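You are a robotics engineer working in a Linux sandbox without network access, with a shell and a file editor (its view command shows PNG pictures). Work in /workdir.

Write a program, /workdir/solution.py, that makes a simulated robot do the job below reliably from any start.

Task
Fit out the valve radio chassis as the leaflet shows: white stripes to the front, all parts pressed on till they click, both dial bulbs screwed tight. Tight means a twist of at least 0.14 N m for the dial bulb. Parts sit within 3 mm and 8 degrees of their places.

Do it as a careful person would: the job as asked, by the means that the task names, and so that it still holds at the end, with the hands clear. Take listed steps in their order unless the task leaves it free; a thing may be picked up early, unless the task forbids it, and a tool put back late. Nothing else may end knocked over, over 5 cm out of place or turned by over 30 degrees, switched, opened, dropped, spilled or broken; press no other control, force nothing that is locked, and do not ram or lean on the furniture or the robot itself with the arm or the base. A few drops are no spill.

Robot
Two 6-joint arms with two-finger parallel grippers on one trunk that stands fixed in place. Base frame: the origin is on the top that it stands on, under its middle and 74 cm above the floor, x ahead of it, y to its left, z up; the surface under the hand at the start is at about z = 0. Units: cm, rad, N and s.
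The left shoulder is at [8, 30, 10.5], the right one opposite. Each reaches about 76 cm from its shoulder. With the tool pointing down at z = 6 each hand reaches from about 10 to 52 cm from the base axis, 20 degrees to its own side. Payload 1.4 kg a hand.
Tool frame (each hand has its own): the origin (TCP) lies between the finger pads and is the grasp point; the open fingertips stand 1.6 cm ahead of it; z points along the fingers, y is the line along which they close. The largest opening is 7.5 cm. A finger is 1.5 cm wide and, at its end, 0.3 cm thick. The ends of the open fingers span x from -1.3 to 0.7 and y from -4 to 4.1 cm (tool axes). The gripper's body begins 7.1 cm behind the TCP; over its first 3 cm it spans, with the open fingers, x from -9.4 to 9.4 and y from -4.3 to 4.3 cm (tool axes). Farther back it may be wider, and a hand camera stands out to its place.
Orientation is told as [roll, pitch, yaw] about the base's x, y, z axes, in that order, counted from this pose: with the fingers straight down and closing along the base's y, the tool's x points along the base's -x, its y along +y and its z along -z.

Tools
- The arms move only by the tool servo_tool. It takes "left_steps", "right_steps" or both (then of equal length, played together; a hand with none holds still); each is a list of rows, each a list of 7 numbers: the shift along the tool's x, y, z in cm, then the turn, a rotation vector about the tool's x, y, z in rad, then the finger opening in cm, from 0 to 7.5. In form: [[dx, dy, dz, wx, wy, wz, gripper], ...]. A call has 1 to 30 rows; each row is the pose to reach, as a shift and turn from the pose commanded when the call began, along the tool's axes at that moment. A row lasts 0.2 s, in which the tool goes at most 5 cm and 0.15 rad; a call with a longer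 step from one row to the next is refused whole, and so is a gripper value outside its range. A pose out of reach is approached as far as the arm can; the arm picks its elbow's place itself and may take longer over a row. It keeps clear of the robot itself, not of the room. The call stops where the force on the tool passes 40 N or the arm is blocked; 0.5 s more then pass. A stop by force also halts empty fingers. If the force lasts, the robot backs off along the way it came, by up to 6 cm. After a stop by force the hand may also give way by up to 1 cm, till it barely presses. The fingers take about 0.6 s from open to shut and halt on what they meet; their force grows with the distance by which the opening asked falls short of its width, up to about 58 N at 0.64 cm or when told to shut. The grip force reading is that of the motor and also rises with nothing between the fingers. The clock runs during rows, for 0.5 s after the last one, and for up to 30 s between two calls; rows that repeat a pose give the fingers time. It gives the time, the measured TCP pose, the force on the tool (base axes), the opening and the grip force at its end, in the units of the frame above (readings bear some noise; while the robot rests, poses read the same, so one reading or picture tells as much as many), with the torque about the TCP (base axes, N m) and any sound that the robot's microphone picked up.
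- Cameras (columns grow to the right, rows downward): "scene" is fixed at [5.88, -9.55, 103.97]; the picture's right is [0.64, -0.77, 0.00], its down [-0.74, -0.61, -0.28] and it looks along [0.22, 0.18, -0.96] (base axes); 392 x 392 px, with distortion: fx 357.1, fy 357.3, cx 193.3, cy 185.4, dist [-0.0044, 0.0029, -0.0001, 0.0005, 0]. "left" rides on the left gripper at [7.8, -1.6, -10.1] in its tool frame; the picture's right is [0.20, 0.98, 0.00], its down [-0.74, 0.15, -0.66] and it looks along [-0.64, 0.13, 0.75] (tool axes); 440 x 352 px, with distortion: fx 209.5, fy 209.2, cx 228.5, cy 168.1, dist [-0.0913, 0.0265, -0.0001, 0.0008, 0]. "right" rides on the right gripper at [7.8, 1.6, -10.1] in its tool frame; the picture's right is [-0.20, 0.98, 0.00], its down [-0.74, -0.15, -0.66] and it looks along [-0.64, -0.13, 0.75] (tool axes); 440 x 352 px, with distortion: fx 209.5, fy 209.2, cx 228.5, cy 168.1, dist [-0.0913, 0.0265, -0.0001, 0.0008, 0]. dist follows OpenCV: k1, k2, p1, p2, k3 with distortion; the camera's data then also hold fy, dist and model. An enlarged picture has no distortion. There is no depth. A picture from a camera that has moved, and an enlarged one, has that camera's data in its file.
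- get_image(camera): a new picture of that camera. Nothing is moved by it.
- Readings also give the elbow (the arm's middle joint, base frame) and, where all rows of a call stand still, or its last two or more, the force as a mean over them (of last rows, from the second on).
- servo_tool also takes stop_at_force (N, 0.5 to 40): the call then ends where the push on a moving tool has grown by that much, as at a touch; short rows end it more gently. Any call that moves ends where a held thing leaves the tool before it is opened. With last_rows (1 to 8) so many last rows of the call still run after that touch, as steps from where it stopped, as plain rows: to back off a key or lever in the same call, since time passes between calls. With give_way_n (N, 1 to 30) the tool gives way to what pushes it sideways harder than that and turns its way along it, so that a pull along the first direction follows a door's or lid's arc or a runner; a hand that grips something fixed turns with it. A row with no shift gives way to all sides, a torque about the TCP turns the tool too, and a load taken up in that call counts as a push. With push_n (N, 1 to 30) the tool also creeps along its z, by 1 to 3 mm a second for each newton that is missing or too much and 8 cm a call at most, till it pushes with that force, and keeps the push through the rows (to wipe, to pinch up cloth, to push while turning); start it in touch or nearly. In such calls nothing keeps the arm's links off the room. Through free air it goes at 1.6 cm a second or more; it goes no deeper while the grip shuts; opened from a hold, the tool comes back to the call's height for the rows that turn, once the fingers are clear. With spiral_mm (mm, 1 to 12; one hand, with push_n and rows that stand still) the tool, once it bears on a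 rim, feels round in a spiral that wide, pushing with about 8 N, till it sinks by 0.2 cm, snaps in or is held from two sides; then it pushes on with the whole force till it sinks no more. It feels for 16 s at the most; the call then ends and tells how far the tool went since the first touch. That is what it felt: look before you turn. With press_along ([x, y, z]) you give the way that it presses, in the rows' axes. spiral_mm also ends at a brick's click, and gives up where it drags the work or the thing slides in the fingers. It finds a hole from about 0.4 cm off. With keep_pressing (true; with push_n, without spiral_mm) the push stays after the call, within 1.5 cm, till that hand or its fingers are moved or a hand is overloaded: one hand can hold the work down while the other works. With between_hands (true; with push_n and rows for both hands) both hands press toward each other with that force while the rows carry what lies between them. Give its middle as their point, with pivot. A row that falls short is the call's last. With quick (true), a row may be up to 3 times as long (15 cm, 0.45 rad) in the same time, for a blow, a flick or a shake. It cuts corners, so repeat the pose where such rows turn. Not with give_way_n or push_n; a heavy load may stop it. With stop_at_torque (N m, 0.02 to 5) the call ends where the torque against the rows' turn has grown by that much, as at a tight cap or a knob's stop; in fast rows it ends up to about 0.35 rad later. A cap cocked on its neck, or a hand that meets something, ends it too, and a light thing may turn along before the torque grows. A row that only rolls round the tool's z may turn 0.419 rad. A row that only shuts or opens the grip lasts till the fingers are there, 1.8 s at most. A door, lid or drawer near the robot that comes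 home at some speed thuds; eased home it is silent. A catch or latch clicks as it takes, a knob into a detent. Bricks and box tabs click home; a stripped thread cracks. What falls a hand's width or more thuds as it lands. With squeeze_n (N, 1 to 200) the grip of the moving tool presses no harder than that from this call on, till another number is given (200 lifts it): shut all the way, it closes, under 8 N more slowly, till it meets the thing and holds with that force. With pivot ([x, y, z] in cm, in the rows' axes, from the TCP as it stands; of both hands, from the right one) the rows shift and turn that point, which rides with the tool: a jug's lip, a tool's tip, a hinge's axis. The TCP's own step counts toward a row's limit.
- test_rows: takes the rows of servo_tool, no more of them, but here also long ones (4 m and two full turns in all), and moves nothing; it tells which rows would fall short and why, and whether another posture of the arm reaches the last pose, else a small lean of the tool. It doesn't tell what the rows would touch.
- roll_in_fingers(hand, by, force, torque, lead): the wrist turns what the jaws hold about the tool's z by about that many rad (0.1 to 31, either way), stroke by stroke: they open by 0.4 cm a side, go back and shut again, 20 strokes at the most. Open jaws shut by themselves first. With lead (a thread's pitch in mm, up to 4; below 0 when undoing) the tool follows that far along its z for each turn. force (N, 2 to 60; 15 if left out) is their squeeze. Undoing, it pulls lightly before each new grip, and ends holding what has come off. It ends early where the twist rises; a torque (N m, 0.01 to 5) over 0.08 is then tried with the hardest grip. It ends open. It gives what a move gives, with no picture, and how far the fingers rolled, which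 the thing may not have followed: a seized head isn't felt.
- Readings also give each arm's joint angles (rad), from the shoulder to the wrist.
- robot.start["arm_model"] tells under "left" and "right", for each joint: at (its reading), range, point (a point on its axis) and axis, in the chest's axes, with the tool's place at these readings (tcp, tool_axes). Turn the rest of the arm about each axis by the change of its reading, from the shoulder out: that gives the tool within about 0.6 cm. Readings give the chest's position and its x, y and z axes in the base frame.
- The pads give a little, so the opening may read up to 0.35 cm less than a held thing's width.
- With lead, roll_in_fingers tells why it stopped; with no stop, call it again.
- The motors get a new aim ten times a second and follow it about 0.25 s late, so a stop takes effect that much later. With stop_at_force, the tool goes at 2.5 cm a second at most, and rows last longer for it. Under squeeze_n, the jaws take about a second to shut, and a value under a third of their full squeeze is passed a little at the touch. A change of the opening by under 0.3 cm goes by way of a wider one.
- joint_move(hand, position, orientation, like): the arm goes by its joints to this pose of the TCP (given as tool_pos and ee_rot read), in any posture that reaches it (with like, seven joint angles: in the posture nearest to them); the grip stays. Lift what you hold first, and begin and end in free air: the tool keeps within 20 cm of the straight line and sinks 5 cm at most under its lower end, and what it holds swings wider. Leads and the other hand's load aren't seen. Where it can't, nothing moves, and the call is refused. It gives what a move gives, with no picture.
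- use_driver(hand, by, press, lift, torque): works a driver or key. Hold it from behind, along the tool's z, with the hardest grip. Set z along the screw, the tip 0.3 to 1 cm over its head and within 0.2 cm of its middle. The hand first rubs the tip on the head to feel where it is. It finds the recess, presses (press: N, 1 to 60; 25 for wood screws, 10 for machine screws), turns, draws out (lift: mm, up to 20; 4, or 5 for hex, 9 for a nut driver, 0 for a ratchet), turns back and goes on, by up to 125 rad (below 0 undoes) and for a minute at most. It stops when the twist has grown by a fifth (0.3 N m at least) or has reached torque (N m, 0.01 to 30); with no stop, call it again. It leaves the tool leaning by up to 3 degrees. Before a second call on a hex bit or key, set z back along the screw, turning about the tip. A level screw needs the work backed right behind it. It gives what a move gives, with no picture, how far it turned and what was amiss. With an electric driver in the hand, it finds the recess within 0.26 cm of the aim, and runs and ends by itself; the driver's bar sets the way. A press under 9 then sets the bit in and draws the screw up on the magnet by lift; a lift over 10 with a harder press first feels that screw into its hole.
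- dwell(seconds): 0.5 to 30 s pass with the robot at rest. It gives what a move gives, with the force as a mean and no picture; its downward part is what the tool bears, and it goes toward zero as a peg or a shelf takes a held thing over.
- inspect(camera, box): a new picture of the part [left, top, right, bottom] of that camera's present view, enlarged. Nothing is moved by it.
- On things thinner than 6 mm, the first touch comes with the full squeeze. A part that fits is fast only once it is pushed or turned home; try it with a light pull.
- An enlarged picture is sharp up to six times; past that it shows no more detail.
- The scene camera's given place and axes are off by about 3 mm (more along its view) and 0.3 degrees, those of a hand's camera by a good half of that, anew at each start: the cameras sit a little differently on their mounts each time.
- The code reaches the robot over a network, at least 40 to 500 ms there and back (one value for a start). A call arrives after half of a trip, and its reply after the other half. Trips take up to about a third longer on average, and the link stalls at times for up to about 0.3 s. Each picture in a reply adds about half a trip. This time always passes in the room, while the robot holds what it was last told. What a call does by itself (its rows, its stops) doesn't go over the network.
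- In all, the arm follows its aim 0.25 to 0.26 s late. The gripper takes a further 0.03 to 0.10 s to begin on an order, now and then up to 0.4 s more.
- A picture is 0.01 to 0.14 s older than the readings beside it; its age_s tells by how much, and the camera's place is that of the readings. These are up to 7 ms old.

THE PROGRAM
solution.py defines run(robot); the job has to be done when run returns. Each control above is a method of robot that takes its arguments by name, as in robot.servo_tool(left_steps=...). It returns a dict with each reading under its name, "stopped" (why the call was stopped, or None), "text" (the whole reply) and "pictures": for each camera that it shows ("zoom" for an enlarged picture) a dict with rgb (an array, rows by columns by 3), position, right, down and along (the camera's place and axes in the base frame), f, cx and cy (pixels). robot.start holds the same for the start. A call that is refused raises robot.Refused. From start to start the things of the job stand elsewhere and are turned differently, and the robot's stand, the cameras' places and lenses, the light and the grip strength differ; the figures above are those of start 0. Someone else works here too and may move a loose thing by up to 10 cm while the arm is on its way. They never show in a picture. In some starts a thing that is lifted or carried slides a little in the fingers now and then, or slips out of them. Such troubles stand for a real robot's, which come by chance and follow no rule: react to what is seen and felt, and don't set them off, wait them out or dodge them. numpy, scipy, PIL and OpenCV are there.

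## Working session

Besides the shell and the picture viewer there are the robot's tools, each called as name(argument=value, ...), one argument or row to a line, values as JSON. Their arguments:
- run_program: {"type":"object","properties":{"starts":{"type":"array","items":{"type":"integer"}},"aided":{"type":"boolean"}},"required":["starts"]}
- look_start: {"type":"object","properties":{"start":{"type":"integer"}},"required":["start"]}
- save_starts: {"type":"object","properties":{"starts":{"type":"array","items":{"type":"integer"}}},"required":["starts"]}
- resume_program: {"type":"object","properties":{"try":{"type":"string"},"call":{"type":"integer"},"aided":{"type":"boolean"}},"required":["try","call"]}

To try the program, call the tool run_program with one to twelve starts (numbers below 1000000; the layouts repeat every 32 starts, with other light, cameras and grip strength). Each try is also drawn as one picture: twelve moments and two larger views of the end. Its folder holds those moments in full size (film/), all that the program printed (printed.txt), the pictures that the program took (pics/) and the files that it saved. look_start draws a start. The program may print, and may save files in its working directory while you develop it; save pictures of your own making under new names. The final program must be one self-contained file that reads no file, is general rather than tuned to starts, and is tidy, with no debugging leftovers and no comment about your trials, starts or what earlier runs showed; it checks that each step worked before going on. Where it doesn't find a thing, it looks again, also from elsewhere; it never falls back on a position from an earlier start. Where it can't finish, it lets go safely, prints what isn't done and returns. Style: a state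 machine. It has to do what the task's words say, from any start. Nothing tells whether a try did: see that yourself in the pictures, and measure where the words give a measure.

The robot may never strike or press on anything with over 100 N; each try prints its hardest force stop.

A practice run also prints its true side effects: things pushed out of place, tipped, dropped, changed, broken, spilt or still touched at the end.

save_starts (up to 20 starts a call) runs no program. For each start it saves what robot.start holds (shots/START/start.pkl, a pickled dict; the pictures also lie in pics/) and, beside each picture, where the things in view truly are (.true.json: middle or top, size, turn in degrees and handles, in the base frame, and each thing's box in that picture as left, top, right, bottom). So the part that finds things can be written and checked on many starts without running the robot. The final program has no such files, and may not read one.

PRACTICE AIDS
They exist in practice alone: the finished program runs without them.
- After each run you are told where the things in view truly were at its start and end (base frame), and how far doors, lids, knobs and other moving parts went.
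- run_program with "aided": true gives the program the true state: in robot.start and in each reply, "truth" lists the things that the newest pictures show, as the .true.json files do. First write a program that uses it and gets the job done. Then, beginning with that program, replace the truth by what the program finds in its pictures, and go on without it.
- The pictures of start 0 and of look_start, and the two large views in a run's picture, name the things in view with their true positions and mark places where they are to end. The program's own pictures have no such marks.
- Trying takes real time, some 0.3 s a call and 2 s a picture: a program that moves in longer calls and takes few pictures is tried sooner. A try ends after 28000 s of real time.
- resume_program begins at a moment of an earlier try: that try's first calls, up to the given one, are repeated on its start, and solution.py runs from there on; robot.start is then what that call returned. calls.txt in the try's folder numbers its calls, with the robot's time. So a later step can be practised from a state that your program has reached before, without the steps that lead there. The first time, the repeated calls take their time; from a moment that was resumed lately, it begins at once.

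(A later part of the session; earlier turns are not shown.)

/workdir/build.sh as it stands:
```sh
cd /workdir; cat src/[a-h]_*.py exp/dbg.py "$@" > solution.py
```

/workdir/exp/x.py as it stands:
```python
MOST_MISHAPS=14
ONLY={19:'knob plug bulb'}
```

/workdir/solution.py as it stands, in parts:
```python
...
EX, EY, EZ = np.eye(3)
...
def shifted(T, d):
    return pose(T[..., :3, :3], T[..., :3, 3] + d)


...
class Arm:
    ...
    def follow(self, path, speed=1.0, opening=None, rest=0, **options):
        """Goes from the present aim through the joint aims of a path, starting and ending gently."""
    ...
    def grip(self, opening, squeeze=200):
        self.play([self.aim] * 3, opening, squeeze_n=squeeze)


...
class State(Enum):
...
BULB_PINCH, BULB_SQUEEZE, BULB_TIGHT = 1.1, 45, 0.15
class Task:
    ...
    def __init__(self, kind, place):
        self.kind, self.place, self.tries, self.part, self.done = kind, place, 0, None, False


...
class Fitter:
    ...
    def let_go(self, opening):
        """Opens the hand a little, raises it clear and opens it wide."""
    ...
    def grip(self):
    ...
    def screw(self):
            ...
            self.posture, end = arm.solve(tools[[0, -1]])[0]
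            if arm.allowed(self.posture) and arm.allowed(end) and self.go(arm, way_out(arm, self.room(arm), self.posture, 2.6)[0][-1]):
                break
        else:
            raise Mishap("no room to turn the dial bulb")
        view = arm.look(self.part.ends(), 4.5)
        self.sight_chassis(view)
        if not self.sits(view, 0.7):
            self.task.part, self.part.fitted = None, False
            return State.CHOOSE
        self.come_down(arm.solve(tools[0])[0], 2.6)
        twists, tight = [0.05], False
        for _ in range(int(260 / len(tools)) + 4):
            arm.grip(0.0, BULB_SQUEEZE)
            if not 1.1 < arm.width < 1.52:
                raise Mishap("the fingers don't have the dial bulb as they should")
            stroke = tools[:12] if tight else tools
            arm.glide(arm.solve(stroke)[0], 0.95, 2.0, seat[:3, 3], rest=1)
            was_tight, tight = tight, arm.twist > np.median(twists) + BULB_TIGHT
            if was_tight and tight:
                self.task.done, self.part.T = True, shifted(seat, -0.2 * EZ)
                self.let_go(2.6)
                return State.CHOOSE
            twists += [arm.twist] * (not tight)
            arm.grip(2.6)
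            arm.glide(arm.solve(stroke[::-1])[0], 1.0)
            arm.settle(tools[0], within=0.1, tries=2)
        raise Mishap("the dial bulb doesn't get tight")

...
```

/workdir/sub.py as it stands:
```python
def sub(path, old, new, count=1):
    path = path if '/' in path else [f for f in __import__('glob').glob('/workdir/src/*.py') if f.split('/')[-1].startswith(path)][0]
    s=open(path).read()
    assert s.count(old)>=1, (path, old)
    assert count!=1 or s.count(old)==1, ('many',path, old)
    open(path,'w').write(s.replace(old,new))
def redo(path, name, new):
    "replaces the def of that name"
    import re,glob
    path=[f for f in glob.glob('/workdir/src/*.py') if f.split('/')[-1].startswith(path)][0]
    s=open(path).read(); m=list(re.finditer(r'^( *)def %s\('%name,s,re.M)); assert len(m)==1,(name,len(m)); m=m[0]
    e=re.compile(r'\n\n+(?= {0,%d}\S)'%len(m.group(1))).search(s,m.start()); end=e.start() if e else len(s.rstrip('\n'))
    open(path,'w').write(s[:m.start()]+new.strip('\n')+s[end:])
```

```bash
cd /workdir; sed -n 95,166p src/c_models.py | cut -c1-180; grep -n "RACK" src/*.py | cut -c1-160
```

```text
             (0.8 - a, -b, z), (a - 0.8, -b, z)], ORANGE, MAT)
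    s.bodies.append(box_planes((-a, -b, 0), (a, b, z)))
    add_ground(s, a, b, z, ORANGE)
    walls = [block_at((-a, y - 0.3, 0), (a, y + 0.3, z)) for y in (0.3 - b, b - 0.3)]
    return Furniture("tray", s, walls + [block_at((x - 0.3, -b, 0), (x + 0.3, b, z)) for x in (0.3 - a, a - 0.3)], usual)


def speaker_basket(usual):
    s = Shape()
    s.lathe(0, 0, [(4.6, 0, RUST, False), (4.6, 0.25, RUST, False), (2.13, 2.6, RUST, None), (2.13, 4.13, RUST, True)])
    s.lid(1.5, 4.13, RUST)
    s.tint(4.2 * circle(12) + 0.5 * EZ, EZ, RUST)
    s.tint(5.3 * circle(12), EZ, MAT)
    return Furniture("speaker basket", s, [post_at(0, 0, r, 0, z) for r, z in ((4.6, 1.0), (3.7, 2.0), (2.6, 4.2))], usual)


def leaflet(usual):
    s, lean = Shape(), pose(rot_y(0.525))
    s.patch(apply(lean, [(0, 21.1, 0.5), (0, -21.1, 0.5), (0, -21.1, 30.6), (0, 21.1, 30.6)]), PAPER, None)
    s.bodies += [box_planes((0.05, -21.1, 0), (0.5, 21.1, 30.6)) @ inv(lean), box_planes((1.0, -21.1, 0), (15, 21.1, 0.5))]
    rim = [(0, y, 1.0) for y in range(-20, 21, 4)] + [(0, y, z) for y in (-20.6, 20.6) for z in range(2, 20, 3)]
    s.tint(apply(lean, rim), -lean[:3, 0], PAPER)
    s.tint([(-0.6, y, 0) for y in range(-20, 21, 4)] + [(x, y, 0) for y in (-22, 22) for x in range(0, 12, 2)], EZ, MAT)
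    return Furniture("leaflet", s, placed([block_at((-0.05, -21.2, 0), (13, 21.2, 30.8))], lean), usual)


COIL_HOLES, BLOCK_HOLES, BULB_HOLES = [(12.8, 3.5), (12.8, -3.5), (6.4, 3.5)], [(0, 3.5), (0, -3.5)], [(-6.4, 3.5), (-6.4, -3.5)]
VALVE_HOLES, CAPACITOR_HOLES = [(6.4, 3.5)] + BLOCK_HOLES + BULB_HOLES, [(12.8, -3.5), (6.4, -3.5)]
BOARD = plank("board", (5.0, -25.6, 0), {1.15: COIL_HOLES, 0.55: BULB_HOLES, 0.27: [(x, y + d) for x, y in BLOCK_HOLES for d in (0.95, -0.95)]})
RACK = plank("rack", (4.0, 26.0, 0), {1.15: VALVE_HOLES, 0.5: CAPACITOR_HOLES})
FURNITURE = [leaflet((23.5, 0, 0)), leaflet((23.9, -61.0, 0)), BOARD, RACK, tray((-1.5, -42.5, 0)), speaker_basket((14.6, -42.6, 0))]


# ---------------------------------------------------------------- the parts
# A part's origin is the middle of its body's underside; z runs up its axis and -x through its stripe.
AZIMUTHS = 24
TURNS = pose(rot_z(np.arange(AZIMUTHS) * 2 * np.pi / AZIMUTHS))
LYING, BLOCK_FLIP = rot_y(np.pi / 2), pose(rot(np.pi * EX), 1.94 * EZ)


class Kind:
    """A kind of part: how it looks, how it may lie, and where it may be held.

    Going to its seat, it is among other things from `rise` above it, has to be well aligned from `entry` above it,
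    and is pressed on with `push` at the most.
    """

    def __init__(self, name, shape, colour, middle, profile, tail, heights, backs, turns=AZIMUTHS, stripe=None):
        self.name, self.shape, self.colour, self.middle = name, shape.done(), colour, np.array([0, 0, middle])
        self.radius, self.top, self.tail = max(r for r, _ in profile), profile[-1][1], tail
        self.heights, self.backs, self.turns = heights, backs, turns
        self.entry, self.rise, self.lift, self.push = tail, tail, max(tail + 0.4, 1.3), 24
        self.stripe = None if stripe is None else np.array(stripe, float)
        self.bulk = [post_at(0, 0, r, low, high) for (r, high), low in zip(profile, [-tail] + [z for _, z in profile])]
        levels = np.linspace(self.radius - tail, self.top - self.radius, 4)
        self.balls = np.array([(0, 0, z, self.radius) for z in levels])
        self.widths = np.full(AZIMUTHS, 2 * self.radius)
        self.lying, self.erect = pose(LYING, self.radius * EZ), pose(p=[tail * EZ])
        self.stands, self.holes = True, (None, [])
        self.pinches = [((0, 0, z), EY, 2 * self.radius) for z in np.linspace(0.2, 0.8, 5) * self.top]

    def rests(self, upright):
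        """How it stands or lies on a level, turned every way that looks different, its middle over the origin."""
        poses = self.erect if upright else TURNS @ self.lying
        return shifted(poses, -apply(poses, self.middle)[:, 0] * (1, 1, 0))


def add_pins(s, places, radius, length, weight=1.0):
    for x, y in places:
        s.lathe(x, y, [(radius - 0.08, -length, None, False), (radius, 0.15 - length, None, None), (radius, 0, None, None)], weight, 16)


src/c_models.py:124:RACK = plank("rack", (4.0, 26.0, 0), {1.15: VALVE_HOLES, 0.5: CAPACITOR_HOLES})
src/c_models.py:125:FURNITURE = [leaflet((23.5, 0, 0)), leaflet((23.9, -61.0, 0)), BOARD, RACK, tray((-1.5, -42.5, 0)), speaker_basket((14.6, -42.6, 0))]
src/c_models.py:181:    kind.stands, kind.holes = False, (RACK, VALVE_HOLES)
src/c_models.py:209:    kind.stands, kind.holes = False, (RACK, CAPACITOR_HOLES)
src/c_models.py:309:         CAN: (RACK, [(12.8, 3.5), (-12.8, 3.5), (-12.8, -3.5)], [(BOARD_TOP, True)])}
```

```bash
cd /workdir; sed -n 1,94p src/c_models.py | cut -c1-180
```

```text
# ---------------------------------------------------------------- the kit
PLATE, BAKELITE, CHARCOAL, WHITE, BLACK = (135, 138, 130), (70, 45, 36), (48, 46, 42), (230, 225, 215), (14, 12, 10)
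FORMER, METAL, BRASS, VALVE_BASE = (150, 95, 50), (185, 185, 178), (190, 150, 50), (40, 37, 35)
ORANGE, PAPER, RUST = (232, 122, 55), (232, 220, 198), (125, 68, 35)
PINS = ((0.98, 0), (0, 0.8), (0, -0.8), (-0.65, 0))
BOARD_TOP, DECK, SOCKET_TOP, HOLDER_TOP, TRANSFORMER_TOP = 2.0, 4.22, 5.92, 5.82, 8.77
BACK_ROW, MIDDLE_ROW, FRONT_ROW = 7.2, 0.4, -7.3


def block_at(low, high):
    """A box as the arm's planning knows it: pose, half sizes and whether it is round."""
    low, high = np.array(low, float), np.array(high, float)
    return pose(p=(low + high) / 2), (high - low) / 2, False


def post_at(x, y, radius, bottom, top):
    return pose(p=(x, y, (bottom + top) / 2)), np.array([radius, radius, (top - bottom) / 2]), True


def placed(bulk, T):
    return [(T @ P, half, is_round) for P, half, is_round in bulk]


def chassis_model():
    s, bulk = Shape(), [block_at((-10.5, -16.5, 0), (10.5, 16.5, DECK)), block_at((4.9, -16.0, 0), (10.0, -10.0, 8.85))]
    s.box((-10.37, -16.4, 0), (10.37, 16.4, DECK), None, 0.25, foot=False)
    s.box((5.04, -15.83, DECK), (9.76, -10.15, TRANSFORMER_TOP), CHARCOAL, 0.5, foot=False)
    labels = [(4.35, 13.5, (200, 200, 195)), (4.35, 7.2, (62, 85, 135)), (4.35, 1.0, (62, 85, 135)), (4.35, -5.6, (70, 70, 66)),
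              (-2.45, 14.0, (70, 130, 80)), (-2.45, 8.4, (180, 70, 62)), (-2.45, 2.8, (200, 160, 55)),
              (-2.45, -2.8, (180, 70, 62)), (-2.45, -8.4, (115, 75, 135)), (-2.45, -14.0, (175, 135, 70)),
              (-9.25, 14.0, (205, 115, 70)), (-9.25, -14.0, (220, 205, 160))]
    for x, y, colour in labels:
        s.label(x, y, DECK, 0.9, 1.4, colour, PLATE, 1.5)
    sockets = [(BACK_ROW, 13.5, False), (BACK_ROW, -5.6, False)] + [(MIDDLE_ROW, 14 - 5.6 * k, k % 2 == 0) for k in range(6)]
    for x, y, ringed in sockets:
        r, z = 1.74 if ringed else 1.89, SOCKET_TOP
        if ringed:
            s.lathe(x, y, [(1.95, DECK, None, None), (1.95, 5.07, None, None)], 0.5)
        s.lathe(x, y, [(r, 5.07 if ringed else DECK, BAKELITE, False), (r, z, BAKELITE, False)])
        for dx, dy in PINS:
            s.disc(x + dx, y + dy, z, 0.29, BLACK, BAKELITE, 0.5)
        s.patch([(x - r, y - 0.17, z), (x - 1.09, y - 0.17, z), (x - 1.09, y + 0.17, z), (x - r, y + 0.17, z)],
                WHITE, BAKELITE, sides=(0, 1, 2))
        bulk.append(post_at(x, y, 1.9, DECK, z))
    for y in (7.2, 1.0):
        s.lathe(BACK_ROW, y, [(1.67, DECK, CHARCOAL, False), (1.67, SOCKET_TOP, CHARCOAL, False)])
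        s.disc(BACK_ROW, y, SOCKET_TOP, 0.48, BLACK, CHARCOAL, 0.5)
        bulk.append(post_at(BACK_ROW, y, 1.7, DECK, SOCKET_TOP))
    for side in (1, -1):
        low, high = (FRONT_ROW - 1.0, 14 * side - 1.8, DECK), (FRONT_ROW + 1.0, 14 * side + 1.8, SOCKET_TOP)
        s.box(low, high, CHARCOAL)
        for dy in (0.95, -0.95):
            s.disc(FRONT_ROW, 14 * side + dy, SOCKET_TOP, 0.32, BLACK, CHARCOAL, 0.5)
        s.lathe(FRONT_ROW, 9.6 * side, [(0.83, DECK, None, None), (0.83, HOLDER_TOP, None, True)])
        s.disc(FRONT_ROW, 9.6 * side, HOLDER_TOP, 0.5, None, None)
        bulk += [block_at(low, high), post_at(FRONT_ROW, 9.6 * side, 0.8, DECK, HOLDER_TOP)]
    for y in (4.9, 0, -4.9):
        s.lathe(FRONT_ROW, y, [(0.28, 4.7, BRASS, None), (0.28, 5.6, BRASS, False)], sides=16)
        bulk += [post_at(FRONT_ROW, y, 0.3, DECK, 5.7), post_at(FRONT_ROW, y, 0.7, DECK, 4.6)]
    return s.done(), bulk


CHASSIS, CHASSIS_BULK = chassis_model()


class Furniture:
    """Something that stands by the chassis, about at `usual`. `top` is the half size and height of a flat top."""

    def __init__(self, name, shape, bulk, usual, top=None):
        self.name, self.shape, self.bulk, self.usual, self.top = name, shape.done(), bulk, pose(p=usual), top


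def add_ground(s, length, width, z, colour):
    """Spots just inside the edge of an oblong top, and on the mat just outside it."""
    edge = circle(32) / np.abs(circle(32)).max(1, keepdims=True)
    s.tint(edge * (length - 0.6, width - 0.6, 0) + z * EZ, EZ, colour)
    s.tint(edge * (length + 1.0, width + 1.0, 0), EZ, MAT)


def plank(name, usual, holes):
    s = Shape()
    s.box((-15.88, -6.62, 0), (15.88, 6.62, BOARD_TOP - 0.04), WOOD)
    for radius, places in holes.items():
        for x, y in places:
            s.disc(x, y, BOARD_TOP, radius, CHARCOAL, WOOD)
    add_ground(s, 15.9, 6.7, BOARD_TOP, WOOD)
    return Furniture(name, s, [block_at((-16, -6.7, 0), (16, 6.7, BOARD_TOP))], usual, (16, 6.7, BOARD_TOP))


def tray(usual):
    s, a, b, z = Shape(), 8.0, 6.5, 2.5
    s.patch([(a, 0.8 - b, z), (a, b - 0.8, z), (a - 0.8, b, z), (0.8 - a, b, z), (-a, b - 0.8, z), (-a, 0.8 - b, z),
```

```bash
cd /workdir; cat > tmp/e101.py <<'EOF'
from sub import *
sub('h', "self.kind, self.place, self.tries, self.part, self.done = kind, place, 0, None, False",
         "self.kind, self.place, self.tries, self.part = kind, place, 0, None\n        self.tight = self.done = False")
sub('h', """        twists, tight = [0.05], False
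""", """        task, twists = self.task, [0.05]
""")
sub('h', """            stroke = tools[:12] if tight else tools
""", """            stroke = tools[:12] if task.tight else tools
""")
sub('h', """            was_tight, tight = tight, arm.twist > np.median(twists) + BULB_TIGHT
            if was_tight and tight:
                self.task.done, self.part.T = True, shifted(seat, -0.2 * EZ)
                self.let_go(2.6)
                return State.CHOOSE
            twists += [arm.twist] * (not tight)
            arm.grip(2.6)
""", """            was_tight, task.tight = task.tight, arm.twist > np.median(twists) + BULB_TIGHT
            if was_tight and task.tight:
                task.done, self.part.T = True, shifted(seat, -0.2 * EZ)
                self.let_go(2.6)
                return State.CHOOSE
            if task.tight:
                arm.follow([arm.joints], 0.2)
            else:
                twists.append(arm.twist)
            arm.grip(2.6)
""")
sub('h', "self.task.part, self.part.fitted = None, False", "self.task.part, self.task.tight, self.part.fitted = None, False, False")
EOF
PYTHONPATH=. python tmp/e101.py; echo "MOST_MISHAPS=14" > exp/x.py; sh build.sh exp/x.py; python lint.py solution.py | head -2
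```

```text
undefined set()
unknown attrs set()
```

run_program(
  starts=[19,20,21,22,23,24,26,27,28,29,30,31],
  aided=true,
)

```text
start 19: the program ran to its end; ended at 1830 s after 1114 calls; force stops 0; side effects: none; picture: runs/025_start19/film.png
truly, at the start (base frame, cm): valve radio chassis middle [30.6, 12.5, 4.4], turned -91.0 degrees; red valve middle [28.4, 41.0, 5.8], turned -70.0 degrees; red valve middle [28.4, 34.0, 5.8], turned -115.0 degrees; gold valve middle [34.8, 41.0, 5.8], turned -105.0 degrees; clear glass valve middle [34.8, 34.0, 6.2], turned -60.0 degrees; black valve middle [41.2, 41.0, 6.0], turned -120.0 degrees; green coil middle [8.5, -4.1, 3.1], turned -15.0 degrees; yellow coil middle [56.8, -12.9, 3.1], turned 156.0 degrees; purple coil middle [50.1, -2.5, 3.1], turned 3.0 degrees; screening can middle [47.6, 41.0, 5.6], turned -90.0 degrees; screening can middle [22.0, 41.0, 5.6], turned -90.0 degrees; screening can middle [22.0, 34.0, 5.6], turned -90.0 degrees; blue capacitor middle [49.1, 7.0, 1.5], turned -76.0 degrees; blue capacitor middle [47.8, 18.3, 1.5], turned -166.0 degrees; dial bulb middle [28.4, -17.0, 2.7], turned -90.0 degrees; brown fluted knob middle [22.0, -10.0, 3.0], turned -90.0 degrees
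truly, at the end (base frame, cm): valve radio chassis middle [30.6, 12.5, 4.4], turned -91.0 degrees; red valve middle [31.1, 20.9, 9.7], turned -90.0 degrees; red valve middle [30.9, 9.7, 9.7], turned -92.0 degrees; gold valve middle [30.6, -1.5, 9.7], turned -91.0 degrees; clear glass valve middle [38.1, 25.8, 10.1], turned -91.0 degrees; black valve middle [37.6, 6.8, 9.9], turned -91.0 degrees; screening can middle [31.3, 26.5, 7.8], turned -108.0 degrees; screening can middle [31.0, 15.3, 7.8], turned -120.0 degrees; screening can middle [30.8, 4.1, 7.8], turned -70.0 degrees; blue capacitor middle [37.9, 19.5, 8.6], turned 101.0 degrees; blue capacitor middle [37.8, 13.3, 8.6], turned -1.0 degrees; dial bulb middle [23.5, 22.3, 6.5], turned -47.0 degrees; dial bulb middle [23.1, 3.1, 6.5], turned -47.0 degrees; brown fluted knob middle [23.4, 17.6, 5.8], turned -165.0 degrees; brown fluted knob middle [23.2, 7.8, 5.8], turned 28.0 degrees; black fluted knob middle [23.3, 12.7, 5.8], turned -52.0 degrees
insert: the orange block is held the wrong way round
set_down: the orange block is held the wrong way round

start 20: the program ran to its end; ended at 2561 s after 1292 calls; force stops 0; side effects: none; picture: runs/025_start20/film.png
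truly, at the start (base frame, cm): valve radio chassis middle [29.5, 21.0, 4.4], turned -90.0 degrees; red valve middle [21.1, 51.0, 5.8], turned -70.0 degrees; red valve middle [21.1, 44.0, 5.8], turned -115.0 degrees; gold valve middle [27.5, 51.0, 5.8], turned -105.0 degrees; clear glass valve middle [27.5, 44.0, 6.2], turned -60.0 degrees; black valve middle [33.9, 51.0, 6.0], turned -120.0 degrees; green coil middle [60.4, -4.4, 3.1], turned -163.0 degrees; yellow coil middle [46.2, 20.6, 3.1], turned 162.0 degrees; purple coil middle [41.5, -1.8, 3.6], turned -83.0 degrees; screening can middle [40.3, 51.1, 5.6], turned -90.0 degrees; screening can middle [14.7, 50.9, 5.6], turned -90.0 degrees; screening can middle [14.7, 43.9, 5.6], turned -90.0 degrees; blue capacitor middle [47.5, 31.2, 1.5], turned -94.0 degrees; blue capacitor middle [49.0, 49.6, 1.5], turned -146.0 degrees; dial bulb middle [28.7, -1.2, 2.7], turned -93.0 degrees; dial bulb middle [28.4, -8.2, 2.7], turned -93.0 degrees
truly, at the end (base frame, cm): valve radio chassis middle [29.5, 21.0, 4.4], turned -90.0 degrees; red valve middle [29.9, 29.4, 9.7], turned -88.0 degrees; red valve middle [29.9, 18.2, 9.7], turned -88.0 degrees; gold valve middle [29.9, 7.0, 9.7], turned -90.0 degrees; clear glass valve middle [36.8, 34.5, 10.1], turned -90.0 degrees; black valve middle [36.7, 15.4, 9.9], turned -89.0 degrees; screening can middle [29.9, 23.8, 7.8], turned -136.0 degrees; screening can middle [29.9, 35.0, 7.8], turned 149.0 degrees; screening can middle [29.9, 12.6, 7.8], turned -91.0 degrees; blue capacitor middle [36.7, 28.2, 8.6], turned 4.0 degrees; blue capacitor middle [36.7, 22.0, 8.6], turned -162.0 degrees; dial bulb middle [22.2, 30.6, 6.5], turned -44.0 degrees; dial bulb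 middle [22.2, 11.4, 6.5], turned -166.0 degrees; brown fluted knob middle [22.2, 16.1, 5.8], turned -12.0 degrees; brown fluted knob middle [22.2, 25.9, 5.8], turned -134.0 degrees; black fluted knob middle [22.2, 21.0, 5.8], turned -126.0 degrees
approach: the arm fell short
grip: the hand doesn't get all the way down
carry: stopped in row 9 (left hand): the held thing left the tool; the commanded pose is now the measured one

start 21: the program ran to its end; ended at 2511 s after 1433 calls; force stops 1, the hardest at 40 N; side effects: none; picture: runs/025_start21/film.png
truly, at the start (base frame, cm): valve radio chassis middle [31.3, 12.5, 4.4], turned -91.0 degrees; red valve middle [28.4, 41.0, 5.8], turned -70.0 degrees; red valve middle [28.4, 34.0, 5.8], turned -115.0 degrees; gold valve middle [34.8, 41.0, 5.8], turned -105.0 degrees; clear glass valve middle [34.8, 34.0, 6.2], turned -60.0 degrees; black valve middle [41.2, 41.0, 6.0], turned -120.0 degrees; green coil middle [46.2, -1.1, 3.1], turned -150.0 degrees; yellow coil middle [53.9, -24.5, 3.1], turned 128.0 degrees; purple coil middle [60.2, -17.8, 3.1], turned 125.0 degrees; screening can middle [47.6, 41.0, 5.6], turned -90.0 degrees; screening can middle [22.0, 34.0, 5.6], turned -90.0 degrees; blue capacitor middle [14.6, 22.3, 1.5], turned 171.0 degrees; blue capacitor middle [48.1, 19.0, 1.5], turned -147.0 degrees; dial bulb middle [26.6, -10.2, 2.7], turned -92.0 degrees; dial bulb middle [26.4, -17.2, 2.7], turned -92.0 degrees; brown fluted knob middle [20.2, -10.0, 3.0], turned -92.0 degrees
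truly, at the end (base frame, cm): valve radio chassis middle [31.3, 12.5, 4.4], turned -91.0 degrees; red valve middle [31.9, 20.8, 9.7], turned -92.0 degrees; red valve middle [31.6, 9.6, 9.7], turned -90.0 degrees; gold valve middle [31.4, -1.5, 9.7], turned -92.0 degrees; clear glass valve middle [38.8, 25.8, 10.1], turned -91.0 degrees; black valve middle [38.4, 6.7, 9.9], turned -90.0 degrees; screening can middle [32.0, 26.4, 7.8], turned -103.0 degrees; screening can middle [31.7, 15.3, 7.8], turned -135.0 degrees; screening can middle [31.5, 4.1, 7.8], turned 103.0 degrees; blue capacitor middle [38.5, 13.3, 8.6], turned 2.0 degrees; blue capacitor middle [38.6, 19.5, 8.6], turned -4.0 degrees; dial bulb middle [24.2, 22.2, 6.5], turned -135.0 degrees; dial bulb middle [23.8, 3.0, 6.5], turned -1.0 degrees; brown fluted knob middle [24.1, 17.5, 5.8], turned 23.0 degrees; brown fluted knob middle [23.9, 7.7, 5.8], turned 131.0 degrees; black fluted knob middle [24.0, 12.6, 5.8], turned -163.0 degrees
grip: stopped in row 1 (right hand): the force on the tool passed its limit at 40 N (the readings are from after the stop); the commanded pose is now the measured one
screw: stopped in row 15 (right hand): the held thing left the tool; the commanded pose is now the measured one
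insert: the orange block is held the wrong way round
insert: the orange block is held the wrong way round
insert: the orange block is held the wrong way round
insert: the cream block is held the wrong way round
insert: the cream block is held the wrong way round
insert: the cream block is held the wrong way round
insert: the cream block is held the wrong way round
insert: the cream block is held the wrong way round
insert: the cream block is held the wrong way round

start 22: the program ran to its end; ended at 2422 s after 1507 calls; force stops 0; side effects: none; picture: runs/025_start22/film.png
truly, at the start (base frame, cm): valve radio chassis middle [25.0, 12.0, 4.4], turned -90.0 degrees; red valve middle [23.4, 41.0, 5.8], turned -70.0 degrees; red valve middle [23.4, 34.0, 5.8], turned -115.0 degrees; gold valve middle [29.8, 41.0, 5.8], turned -105.0 degrees; clear glass valve middle [29.8, 34.0, 6.2], turned -60.0 degrees; black valve middle [36.2, 41.0, 6.0], turned -120.0 degrees; green coil middle [57.5, -22.3, 3.1], turned -157.0 degrees; yellow coil middle [43.5, -0.5, 1.5], turned 176.0 degrees; purple coil middle [53.6, -15.7, 3.1], turned 140.0 degrees; screening can middle [42.6, 41.0, 5.6], turned -90.0 degrees; screening can middle [17.0, 41.0, 5.6], turned -90.0 degrees; screening can middle [17.0, 34.0, 5.6], turned -90.0 degrees; blue capacitor middle [40.8, 22.9, 1.5], turned -174.0 degrees; blue capacitor middle [58.1, 40.9, 1.5], turned -27.0 degrees; dial bulb middle [23.0, -10.1, 2.7], turned -89.0 degrees; dial bulb middle [23.1, -17.1, 2.7], turned -89.0 degrees
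truly, at the end (base frame, cm): valve radio chassis middle [25.0, 12.0, 4.4], turned -90.0 degrees; red valve middle [25.4, 20.4, 9.7], turned -92.0 degrees; red valve middle [25.4, 9.2, 9.7], turned -88.0 degrees; gold valve middle [25.3, -2.0, 9.7], turned -91.0 degrees; clear glass valve middle [32.1, 25.5, 10.1], turned -90.0 degrees; black valve middle [32.2, 6.4, 9.9], turned -89.0 degrees; screening can middle [25.4, 26.0, 7.8], turned -106.0 degrees; screening can middle [25.4, 14.8, 7.8], turned -120.0 degrees; screening can middle [25.4, 3.6, 7.8], turned 167.0 degrees; blue capacitor middle [32.2, 13.0, 8.6], turned 71.0 degrees; blue capacitor middle [32.2, 19.2, 8.6], turned 78.0 degrees; dial bulb middle [17.7, 21.6, 6.5], turned 74.0 degrees; dial bulb middle [17.7, 2.4, 6.5], turned -49.0 degrees; brown fluted knob middle [17.7, 16.9, 5.8], turned -88.0 degrees; brown fluted knob middle [17.7, 7.1, 5.8], turned -36.0 degrees; black fluted knob middle [17.7, 12.0, 5.8], turned -35.0 degrees
screw: stopped in row 17 (left hand): the held thing left the tool; the commanded pose is now the measured one
screw: stopped in row 15 (left hand): the held thing left the tool; the commanded pose is now the measured one
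insert: the cream block is held the wrong way round
insert: the cream block is held the wrong way round
insert: the cream block is held the wrong way round
insert: the cream block is held the wrong way round
insert: the cream block is held the wrong way round
insert: the cream block is held the wrong way round
insert: the cream block is held the wrong way round
set_down: the cream block is held the wrong way round
grip: the hand doesn't get all the way down
grip: the hand doesn't get all the way down
Not done: the cream block at (-7.3, -14.0) on the chassis.

start 23: the program ran to its end; ended at 1867 s after 1087 calls; force stops 0; side effects: none; picture: runs/025_start23/film.png
truly, at the start (base frame, cm): valve radio chassis middle [27.8, 12.5, 4.4], turned -90.0 degrees; red valve middle [28.1, 41.5, 5.8], turned -68.0 degrees; red valve middle [28.3, 34.5, 5.8], turned -113.0 degrees; gold valve middle [34.5, 41.7, 5.8], turned -103.0 degrees; clear glass valve middle [34.7, 34.7, 6.2], turned -58.0 degrees; black valve middle [40.9, 41.9, 6.0], turned -118.0 degrees; green coil middle [41.8, -22.3, 3.1], turned 121.0 degrees; yellow coil middle [43.8, 1.9, 3.1], turned 152.0 degrees; purple coil middle [49.9, 1.6, 3.1], turned -126.0 degrees; screening can middle [47.3, 42.0, 5.6], turned -88.0 degrees; screening can middle [21.9, 34.3, 5.6], turned -88.0 degrees; blue capacitor middle [10.5, 13.0, 1.5], turned 176.0 degrees; blue capacitor middle [47.7, 17.2, 1.5], turned -169.0 degrees; brown fluted knob middle [34.5, -11.3, 3.0], turned -106.0 degrees; brown fluted knob middle [24.4, -17.4, 3.0], turned 124.0 degrees; black fluted knob middle [41.0, -15.6, 3.0], turned 165.0 degrees
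truly, at the end (base frame, cm): valve radio chassis middle [27.8, 12.5, 4.4], turned -90.0 degrees; red valve middle [28.2, 20.9, 9.7], turned -91.0 degrees; red valve middle [28.2, 9.7, 9.7], turned -88.0 degrees; gold valve middle [28.1, -1.6, 9.7], turned -90.0 degrees; clear glass valve middle [35.0, 25.9, 10.2], turned -90.0 degrees; black valve middle [35.0, 6.8, 9.9], turned -89.0 degrees; screening can middle [28.3, 26.5, 7.8], turned -106.0 degrees; screening can middle [28.2, 15.3, 7.8], turned -134.0 degrees; screening can middle [28.2, 4.1, 7.8], turned 105.0 degrees; blue capacitor middle [35.1, 19.7, 8.6], turned 80.0 degrees; blue capacitor middle [35.0, 13.5, 8.6], turned 121.0 degrees; dial bulb middle [20.5, 2.9, 6.5], turned -24.0 degrees; brown fluted knob middle [20.5, 17.4, 5.8], turned 25.0 degrees; brown fluted knob middle [20.5, 7.6, 5.8], turned -115.0 degrees; black fluted knob middle [20.5, 12.5, 5.8], turned -144.0 degrees; fuse plug middle [20.6, 26.5, 6.2], turned -90.0 degrees
grip: the hand doesn't get all the way down
press: stopped in row 8 (right hand): the arm was blocked; the commanded pose is now the measured one
press: stopped in row 8 (right hand): the arm was blocked; the commanded pose is now the measured one

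start 24: the program ran to its end; ended at 1963 s after 1171 calls; force stops 0; side effects: none; picture: runs/025_start24/film.png
truly, at the start (base frame, cm): valve radio chassis middle [29.7, 12.6, 4.4], turned -91.0 degrees; red valve middle [28.4, 41.0, 5.8], turned -70.0 degrees; red valve middle [28.4, 34.0, 5.8], turned -115.0 degrees; gold valve middle [34.8, 41.0, 5.8], turned -105.0 degrees; clear glass valve middle [34.8, 34.0, 6.2], turned -60.0 degrees; black valve middle [41.2, 41.0, 6.0], turned -120.0 degrees; green coil middle [45.4, 6.7, 3.1], turned 1.0 degrees; yellow coil middle [48.7, -21.9, 3.1], turned -117.0 degrees; purple coil middle [40.8, -22.6, 3.1], turned 172.0 degrees; screening can middle [47.6, 41.0, 5.6], turned -90.0 degrees; screening can middle [22.0, 41.0, 5.6], turned -90.0 degrees; screening can middle [22.0, 34.0, 5.6], turned -90.0 degrees; blue capacitor middle [50.8, 27.1, 1.5], turned -31.0 degrees; blue capacitor middle [47.8, 20.6, 1.5], turned 49.0 degrees; dial bulb middle [28.4, -10.0, 2.7], turned -90.0 degrees; dial bulb middle [28.4, -17.0, 2.7], turned -90.0 degrees
truly, at the end (base frame, cm): valve radio chassis middle [29.7, 12.6, 4.4], turned -91.0 degrees; red valve middle [30.2, 21.0, 9.7], turned -92.0 degrees; red valve middle [30.0, 9.8, 9.7], turned -90.0 degrees; gold valve middle [29.8, -1.4, 9.7], turned -91.0 degrees; clear glass valve middle [37.2, 26.0, 10.2], turned -91.0 degrees; black valve middle [36.7, 6.9, 9.9], turned -90.0 degrees; screening can middle [30.3, 26.6, 7.8], turned -108.0 degrees; screening can middle [30.1, 15.4, 7.8], turned -135.0 degrees; screening can middle [29.9, 4.2, 7.8], turned -124.0 degrees; blue capacitor middle [36.9, 13.5, 8.6], turned -72.0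 degrees; blue capacitor middle [37.0, 19.7, 8.6], turned 33.0 degrees; dial bulb middle [22.6, 22.4, 6.5], turned 58.0 degrees; brown fluted knob middle [22.5, 17.7, 5.8], turned -155.0 degrees; black fluted knob middle [22.4, 12.8, 5.8], turned -109.0 degrees; fuse plug middle [22.6, 26.8, 6.2], turned -91.0 degrees; folded blue t-shirt middle [24.4, 63.8, 2.9], turned -89.0 degrees
insert: the orange block is held the wrong way round
insert: the orange block is held the wrong way round
insert: the cream block is held the wrong way round
insert: the cream block is held the wrong way round
insert: the cream block is held the wrong way round

start 26: the program ran to its end; ended at 2841 s after 1373 calls; force stops 0; side effects: none; picture: runs/025_start26/film.png
truly, at the start (base frame, cm): valve radio chassis middle [30.0, 32.0, 4.4], turned -90.0 degrees; red valve middle [28.4, 61.0, 5.8], turned -70.0 degrees; red valve middle [28.4, 54.0, 5.8], turned -115.0 degrees; gold valve middle [34.8, 61.0, 5.8], turned -105.0 degrees; clear glass valve middle [34.8, 54.0, 6.2], turned -60.0 degrees; black valve middle [41.2, 61.0, 6.0], turned -120.0 degrees; green coil middle [47.6, 9.9, 3.6], turned -65.0 degrees; yellow coil middle [40.7, 10.3, 3.6], turned 173.0 degrees; purple coil middle [47.1, 24.9, 3.1], turned -58.0 degrees; screening can middle [47.6, 61.0, 5.6], turned -90.0 degrees; screening can middle [22.0, 61.0, 5.6], turned -90.0 degrees; screening can middle [22.0, 54.0, 5.6], turned -90.0 degrees; blue capacitor middle [46.9, 43.9, 1.5], turned -73.0 degrees; blue capacitor middle [8.1, 44.9, 1.5], turned -94.0 degrees; dial bulb middle [28.4, 3.0, 2.7], turned -90.0 degrees; brown fluted knob middle [22.0, 10.0, 3.0], turned -90.0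 degrees
truly, at the end (base frame, cm): valve radio chassis middle [30.0, 32.0, 4.4], turned -90.0 degrees; red valve middle [30.4, 40.4, 9.7], turned -88.0 degrees; red valve middle [30.4, 29.2, 9.7], turned -89.0 degrees; gold valve middle [30.4, 18.0, 9.7], turned -88.0 degrees; clear glass valve middle [37.3, 45.5, 10.1], turned -90.0 degrees; black valve middle [37.2, 26.4, 9.9], turned -89.0 degrees; screening can middle [30.4, 46.0, 7.8], turned -107.0 degrees; screening can middle [30.4, 34.8, 7.8], turned -105.0 degrees; screening can middle [30.4, 23.6, 7.8], turned -163.0 degrees; blue capacitor middle [37.2, 39.2, 8.6], turned 57.0 degrees; blue capacitor middle [37.2, 33.0, 8.6], turned 41.0 degrees; dial bulb middle [22.7, 41.6, 6.5], turned -30.0 degrees; dial bulb middle [29.8, 0.5, 2.8], turned 32.0 degrees; brown fluted knob middle [22.7, 36.9, 5.8], turned -77.0 degrees; brown fluted knob middle [22.7, 27.1, 5.8], turned -86.0 degrees; black fluted knob middle [22.7, 32.0, 5.8], turned -62.0 degrees
approach: no way to take hold of the dial bulb
grip: the hand met something on its way down
approach: no way to take hold of the green coil
insert: the screening can doesn't go in
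Not done: the dial bulb at (-7.3, -9.6) on the chassis.

start 27: the program ran to its end; ended at 1878 s after 1011 calls; force stops 0; side effects: none; picture: runs/025_start27/film.png
truly, at the start (base frame, cm): valve radio chassis middle [26.3, 12.1, 4.4], turned -90.0 degrees; red valve middle [28.1, 41.1, 5.8], turned -72.0 degrees; red valve middle [27.9, 34.1, 5.8], turned -117.0 degrees; gold valve middle [34.5, 40.9, 5.8], turned -107.0 degrees; clear glass valve middle [34.3, 33.9, 6.2], turned -62.0 degrees; black valve middle [40.9, 40.7, 6.0], turned -122.0 degrees; green coil middle [55.9, -24.2, 3.1], turned -75.0 degrees; yellow coil middle [44.5, -22.7, 3.1], turned -2.0 degrees; purple coil middle [42.8, 12.7, 3.1], turned 141.0 degrees; screening can middle [47.3, 40.5, 5.6], turned -92.0 degrees; screening can middle [21.7, 41.4, 5.6], turned -92.0 degrees; screening can middle [21.5, 34.4, 5.6], turned -92.0 degrees; blue capacitor middle [43.4, 21.6, 1.5], turned -124.0 degrees; blue capacitor middle [43.2, 3.4, 1.5], turned 147.0 degrees; dial bulb middle [28.4, -10.0, 2.7], turned -90.0 degrees; dial bulb middle [28.4, -17.0, 2.7], turned -90.0 degrees
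truly, at the end (base frame, cm): valve radio chassis middle [26.3, 12.2, 4.4], turned -90.0 degrees; red valve middle [26.6, 20.6, 9.7], turned -91.0 degrees; red valve middle [26.7, 9.4, 9.7], turned -88.0 degrees; gold valve middle [26.7, -1.8, 9.7], turned -90.0 degrees; clear glass valve middle [33.5, 25.7, 10.1], turned -90.0 degrees; black valve middle [33.5, 6.6, 9.9], turned -89.0 degrees; screening can middle [26.6, 26.2, 7.8], turned -106.0 degrees; screening can middle [26.7, 15.0, 7.8], turned -134.0 degrees; screening can middle [26.7, 3.8, 7.8], turned -180.0 degrees; blue capacitor middle [33.4, 19.4, 8.6], turned -78.0 degrees; blue capacitor middle [33.5, 13.2, 8.6], turned 2.0 degrees; brown fluted knob middle [18.9, 17.0, 5.8], turned -170.0 degrees; fuse plug middle [18.9, 26.1, 6.2], turned -90.0 degrees; voltage plug middle [19.0, -1.9, 6.2], turned -90.0 degrees; folded blue t-shirt middle [24.4, 63.8, 2.9], turned -89.0 degrees; speaker cabinet middle [28.5, -49.0, 3.6], turned -90.0 degrees

start 28: the program ran to its end; ended at 1438 s after 655 calls; force stops 0; side effects: none; picture: runs/025_start28/film.png
truly, at the start (base frame, cm): valve radio chassis middle [25.0, 12.0, 4.4], turned -90.0 degrees; red valve middle [23.4, 34.0, 5.8], turned -115.0 degrees; gold valve middle [29.8, 41.0, 5.8], turned -105.0 degrees; clear glass valve middle [29.8, 34.0, 6.2], turned -60.0 degrees; black valve middle [36.2, 41.0, 6.0], turned -120.0 degrees; green coil middle [55.1, -14.6, 3.1], turned 60.0 degrees; yellow coil middle [38.4, -22.2, 3.1], turned 163.0 degrees; purple coil middle [39.9, 16.0, 3.1], turned 138.0 degrees; screening can middle [42.6, 41.0, 5.6], turned -90.0 degrees; screening can middle [17.0, 41.0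, 5.6], turned -90.0 degrees; screening can middle [17.0, 34.0, 5.6], turned -90.0 degrees; blue capacitor middle [41.9, 27.6, 1.5], turned 99.0 degrees; blue capacitor middle [39.5, 21.7, 1.5], turned -28.0 degrees; dial bulb middle [23.0, -9.3, 2.7], turned -90.0 degrees; dial bulb middle [23.0, -16.3, 2.7], turned -90.0 degrees; brown fluted knob middle [16.6, -9.3, 3.0], turned -90.0 degrees
truly, at the end (base frame, cm): valve radio chassis middle [25.0, 12.0, 4.4], turned -90.0 degrees; red valve middle [23.4, 41.0, 5.8], turned -70.0 degrees; red valve middle [23.4, 34.0, 5.8], turned -115.0 degrees; gold valve middle [29.8, 41.0, 5.8], turned -105.0 degrees; clear glass valve middle [29.8, 34.0, 6.2], turned -60.0 degrees; black valve middle [36.2, 41.0, 6.0], turned -120.0 degrees; green coil middle [55.1, -14.6, 3.1], turned 60.0 degrees; yellow coil middle [38.4, -22.2, 3.1], turned 163.0 degrees; purple coil middle [39.9, 16.0, 3.1], turned 138.0 degrees; screening can middle [42.6, 41.0, 5.6], turned -90.0 degrees; screening can middle [17.0, 41.0, 5.6], turned -90.0 degrees; screening can middle [17.0, 34.0, 5.6], turned -90.0 degrees; blue capacitor middle [41.9, 27.6, 1.5], turned 99.0 degrees; blue capacitor middle [8.6, 13.6, 1.5], turned -91.0 degrees; dial bulb middle [17.7, 21.6, 6.5], turned -90.0 degrees; dial bulb middle [17.7, 2.4, 6.5], turned -14.0 degrees
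approach: no way to take hold of the capacitor
approach: no way to take hold of the capacitor
approach: no way to take hold of the capacitor
approach: no way to take hold of the capacitor
approach: no way to take hold of the capacitor
approach: no way to take hold of the capacitor
approach: no way to take hold of the capacitor
approach: no way to take hold of the capacitor
approach: no way to take hold of the capacitor
approach: no way to take hold of the capacitor
approach: no way to take hold of the capacitor
approach: no way to take hold of the capacitor
approach: no way to take hold of the capacitor
approach: no way to take hold of the capacitor
Not done: the cream block at (-7.3, -14.0) on the chassis.
Not done: the capacitor at (7.2, 1.0) on the chassis.
Not done: the capacitor at (7.2, 7.2) on the chassis.
Not done: the purple coil at (0.4, -8.4) on the chassis.
Not done: the yellow coil at (0.4, 2.8) on the chassis.
Not done: the green coil at (0.4, 14.0) on the chassis.
Not done: the black valve at (7.2, -5.6) on the chassis.
Not done: the clear valve at (7.2, 13.5) on the chassis.
Not done: the screening can at (0.4, -8.4) on the chassis.
Not done: the screening can at (0.4, 2.8) on the chassis.
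Not done: the screening can at (0.4, 14.0) on the chassis.
Not done: the gold valve at (0.4, -14.0) on the chassis.
Not done: the red valve at (0.4, -2.8) on the chassis.
Not done: the red valve at (0.4, 8.4) on the chassis.

start 29: the program ran to its end; ended at 2424 s after 1330 calls; force stops 0; side effects: none; picture: runs/025_start29/film.png
truly, at the start (base frame, cm): valve radio chassis middle [30.0, 12.0, 4.4], turned -90.0 degrees; red valve middle [29.2, 40.9, 5.8], turned -70.0 degrees; red valve middle [29.2, 33.9, 5.8], turned -115.0 degrees; gold valve middle [35.6, 40.8, 5.8], turned -105.0 degrees; clear glass valve middle [35.6, 33.8, 6.2], turned -60.0 degrees; black valve middle [42.0, 40.8, 6.0], turned -120.0 degrees; green coil middle [49.6, 10.5, 3.1], turned -97.0 degrees; yellow coil middle [56.9, -15.2, 3.1], turned 100.0 degrees; purple coil middle [10.1, -5.3, 3.1], turned -79.0 degrees; screening can middle [48.4, 40.8, 5.6], turned -90.0 degrees; screening can middle [22.8, 40.9, 5.6], turned -90.0 degrees; screening can middle [22.8, 33.9, 5.6], turned -90.0 degrees; blue capacitor middle [13.3, 17.7, 1.5], turned 165.0 degrees; blue capacitor middle [47.4, 24.1, 1.5], turned 111.0 degrees; dial bulb middle [29.0, -9.3, 2.7], turned -90.0 degrees; dial bulb middle [29.0, -16.3, 2.7], turned -90.0 degrees
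truly, at the end (base frame, cm): valve radio chassis middle [30.0, 12.0, 4.4], turned -90.0 degrees; red valve middle [30.4, 20.4, 9.7], turned -91.0 degrees; red valve middle [30.4, 9.2, 9.7], turned -88.0 degrees; gold valve middle [30.4, -2.0, 9.7], turned -91.0 degrees; clear glass valve middle [37.2, 25.5, 10.1], turned -90.0 degrees; black valve middle [37.2, 6.4, 9.9], turned -90.0 degrees; screening can middle [30.4, 26.0, 7.8], turned -98.0 degrees; screening can middle [30.4, 14.8, 7.8], turned -135.0 degrees; screening can middle [30.4, 3.6, 7.8], turned -61.0 degrees; blue capacitor middle [37.2, 19.2, 8.6], turned 106.0 degrees; blue capacitor middle [37.2, 13.0, 8.6], turned 64.0 degrees; dial bulb middle [22.7, 21.6, 6.5], turned 60.0 degrees; dial bulb middle [22.7, 2.4, 6.5], turned -45.0 degrees; brown fluted knob middle [22.7, 16.9, 5.8], turned -130.0 degrees; brown fluted knob middle [22.7, 7.1, 5.8], turned -136.0 degrees; black fluted knob middle [22.7, 12.0, 5.8], turned -111.0 degrees
insert: the cream block is held the wrong way round
insert: the cream block is held the wrong way round
insert: the cream block is held the wrong way round
insert: the cream block is held the wrong way round
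insert: the cream block is held the wrong way round
insert: the cream block is held the wrong way round

start 30: the program ran to its end; ended at 2220 s after 1130 calls; force stops 0; side effects: none; picture: runs/025_start30/film.png
truly, at the start (base frame, cm): valve radio chassis middle [30.0, 12.0, 4.4], turned -90.0 degrees; red valve middle [26.5, 40.8, 5.8], turned -68.0 degrees; red valve middle [26.8, 33.8, 5.8], turned -113.0 degrees; gold valve middle [32.9, 41.1, 5.8], turned -103.0 degrees; clear glass valve middle [33.2, 34.1, 6.2], turned -58.0 degrees; black valve middle [39.3, 41.3, 6.0], turned -118.0 degrees; green coil middle [58.7, -14.2, 3.1], turned 32.0 degrees; purple coil middle [49.3, -4.6, 1.5], turned 174.0 degrees; screening can middle [45.7, 41.6, 5.6], turned -88.0 degrees; screening can middle [20.1, 40.6, 5.6], turned -88.0 degrees; screening can middle [20.4, 33.6, 5.6], turned -88.0 degrees; blue capacitor middle [44.1, 22.3, 1.5], turned -177.0 degrees; blue capacitor middle [50.9, 5.9, 1.5], turned -154.0 degrees; dial bulb middle [28.5, -11.0, 2.7], turned -89.0 degrees; dial bulb middle [28.6, -18.0, 2.7], turned -89.0 degrees; brown fluted knob middle [32.9, -19.3, 3.0], turned 44.0 degrees
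truly, at the end (base frame, cm): valve radio chassis middle [30.6, 12.8, 4.4], turned -89.0 degrees; red valve middle [26.5, 40.8, 5.8], turned -68.0 degrees; red valve middle [26.8, 33.8, 5.8], turned -113.0 degrees; gold valve middle [32.9, 41.1, 5.8], turned -103.0 degrees; clear glass valve middle [33.2, 34.1, 6.2], turned -58.0 degrees; black valve middle [39.3, 41.3, 6.0], turned -118.0 degrees; green coil middle [58.7, -14.2, 3.1], turned 32.0 degrees; yellow coil middle [13.4, -13.5, 3.1], turned 3.0 degrees; purple coil middle [48.3, 10.7, 1.5], turned -177.0 degrees; screening can middle [45.7, 41.6, 5.6], turned -88.0 degrees; screening can middle [20.1, 40.6, 5.6], turned -88.0 degrees; screening can middle [20.4, 33.6, 5.6], turned -88.0 degrees; blue capacitor middle [37.7, 14.0, 8.6], turned -3.0 degrees; blue capacitor middle [34.6, 8.4, 6.4], turned -37.0 degrees; dial bulb middle [23.1, 22.2, 6.5], turned -150.0 degrees; dial bulb middle [23.5, 3.0, 6.5], turned -29.0 degrees
insert: the orange block is held the wrong way round
insert: the orange block is held the wrong way round
insert: the cream block is held the wrong way round
insert: the cream block is held the wrong way round
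insert: the cream block is held the wrong way round
insert: the cream block is held the wrong way round
insert: the cream block is held the wrong way round
insert: the capacitor can't be brought over its place
insert: the place for the capacitor doesn't show
carry: no way to carry the capacitor
carry: no way to carry the capacitor
carry: no way to carry the capacitor
grip: the hand met something on its way down
grip: the hand doesn't get all the way down
Not done: the capacitor at (7.2, 7.2) on the chassis.
Not done: the purple coil at (0.4, -8.4) on the chassis.
Not done: the yellow coil at (0.4, 2.8) on the chassis.
Not done: the green coil at (0.4, 14.0) on the chassis.
Not done: the black valve at (7.2, -5.6) on the chassis.
Not done: the clear valve at (7.2, 13.5) on the chassis.
Not done: the screening can at (0.4, -8.4) on the chassis.
Not done: the screening can at (0.4, 2.8) on the chassis.
Not done: the screening can at (0.4, 14.0) on the chassis.
Not done: the gold valve at (0.4, -14.0) on the chassis.
Not done: the red valve at (0.4, -2.8) on the chassis.
Not done: the red valve at (0.4, 8.4) on the chassis.

start 31: the program ran to its end; ended at 2134 s after 1202 calls; force stops 0; side effects: none; picture: runs/025_start31/film.png
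truly, at the start (base frame, cm): valve radio chassis middle [29.7, 21.7, 4.4], turned -88.0 degrees; red valve middle [26.7, 51.8, 5.8], turned -71.0 degrees; red valve middle [26.5, 44.8, 5.8], turned -116.0 degrees; gold valve middle [33.1, 51.6, 5.8], turned -106.0 degrees; clear glass valve middle [32.9, 44.6, 6.2], turned -61.0 degrees; black valve middle [39.5, 51.4, 6.0], turned -121.0 degrees; green coil middle [44.8, 14.6, 3.1], turned -10.0 degrees; yellow coil middle [48.2, 8.8, 3.1], turned 169.0 degrees; purple coil middle [40.6, -0.2, 3.6], turned -80.0 degrees; screening can middle [45.9, 51.3, 5.6], turned -91.0 degrees; screening can middle [20.3, 51.9, 5.6], turned -91.0 degrees; screening can middle [20.1, 44.9, 5.6], turned -91.0 degrees; blue capacitor middle [55.4, 51.1, 1.5], turned -179.0 degrees; blue capacitor middle [47.2, 24.4, 1.5], turned -87.0 degrees; dial bulb middle [27.8, -0.1, 2.7], turned -90.0 degrees; dial bulb middle [27.7, -7.1, 2.7], turned -90.0 degrees
truly, at the end (base frame, cm): valve radio chassis middle [29.7, 21.7, 4.4], turned -88.0 degrees; red valve middle [29.8, 30.1, 9.7], turned -87.0 degrees; red valve middle [30.1, 18.9, 9.7], turned -87.0 degrees; gold valve middle [30.5, 7.7, 9.7], turned -87.0 degrees; clear glass valve middle [36.5, 35.5, 10.1], turned -89.0 degrees; black valve middle [37.1, 16.4, 9.9], turned -87.0 degrees; screening can middle [29.6, 35.7, 7.8], turned -119.0 degrees; screening can middle [30.0, 24.5, 7.8], turned -117.0 degrees; screening can middle [30.3, 13.3, 7.8], turned -73.0 degrees; blue capacitor middle [36.6, 29.2, 8.6], turned 37.0 degrees; blue capacitor middle [36.8, 23.0, 8.6], turned 65.0 degrees; dial bulb middle [22.1, 31.1, 6.5], turned 30.0 degrees; dial bulb middle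 [22.7, 11.9, 6.5], turned -61.0 degrees; brown fluted knob middle [22.2, 26.4, 5.8], turned 103.0 degrees; brown fluted knob middle [22.5, 16.6, 5.8], turned -140.0 degrees; black fluted knob middle [22.4, 21.5, 5.8], turned -28.0 degrees
insert: the cream block is held the wrong way round
insert: the cream block is held the wrong way round
set_down: the cream block can't be brought over its place
set_down: the cream block can't be brought over its place
grip: the fingers don't have the cream block as they should
grip: the hand doesn't get all the way down
grip: the hand doesn't get all the way down
```

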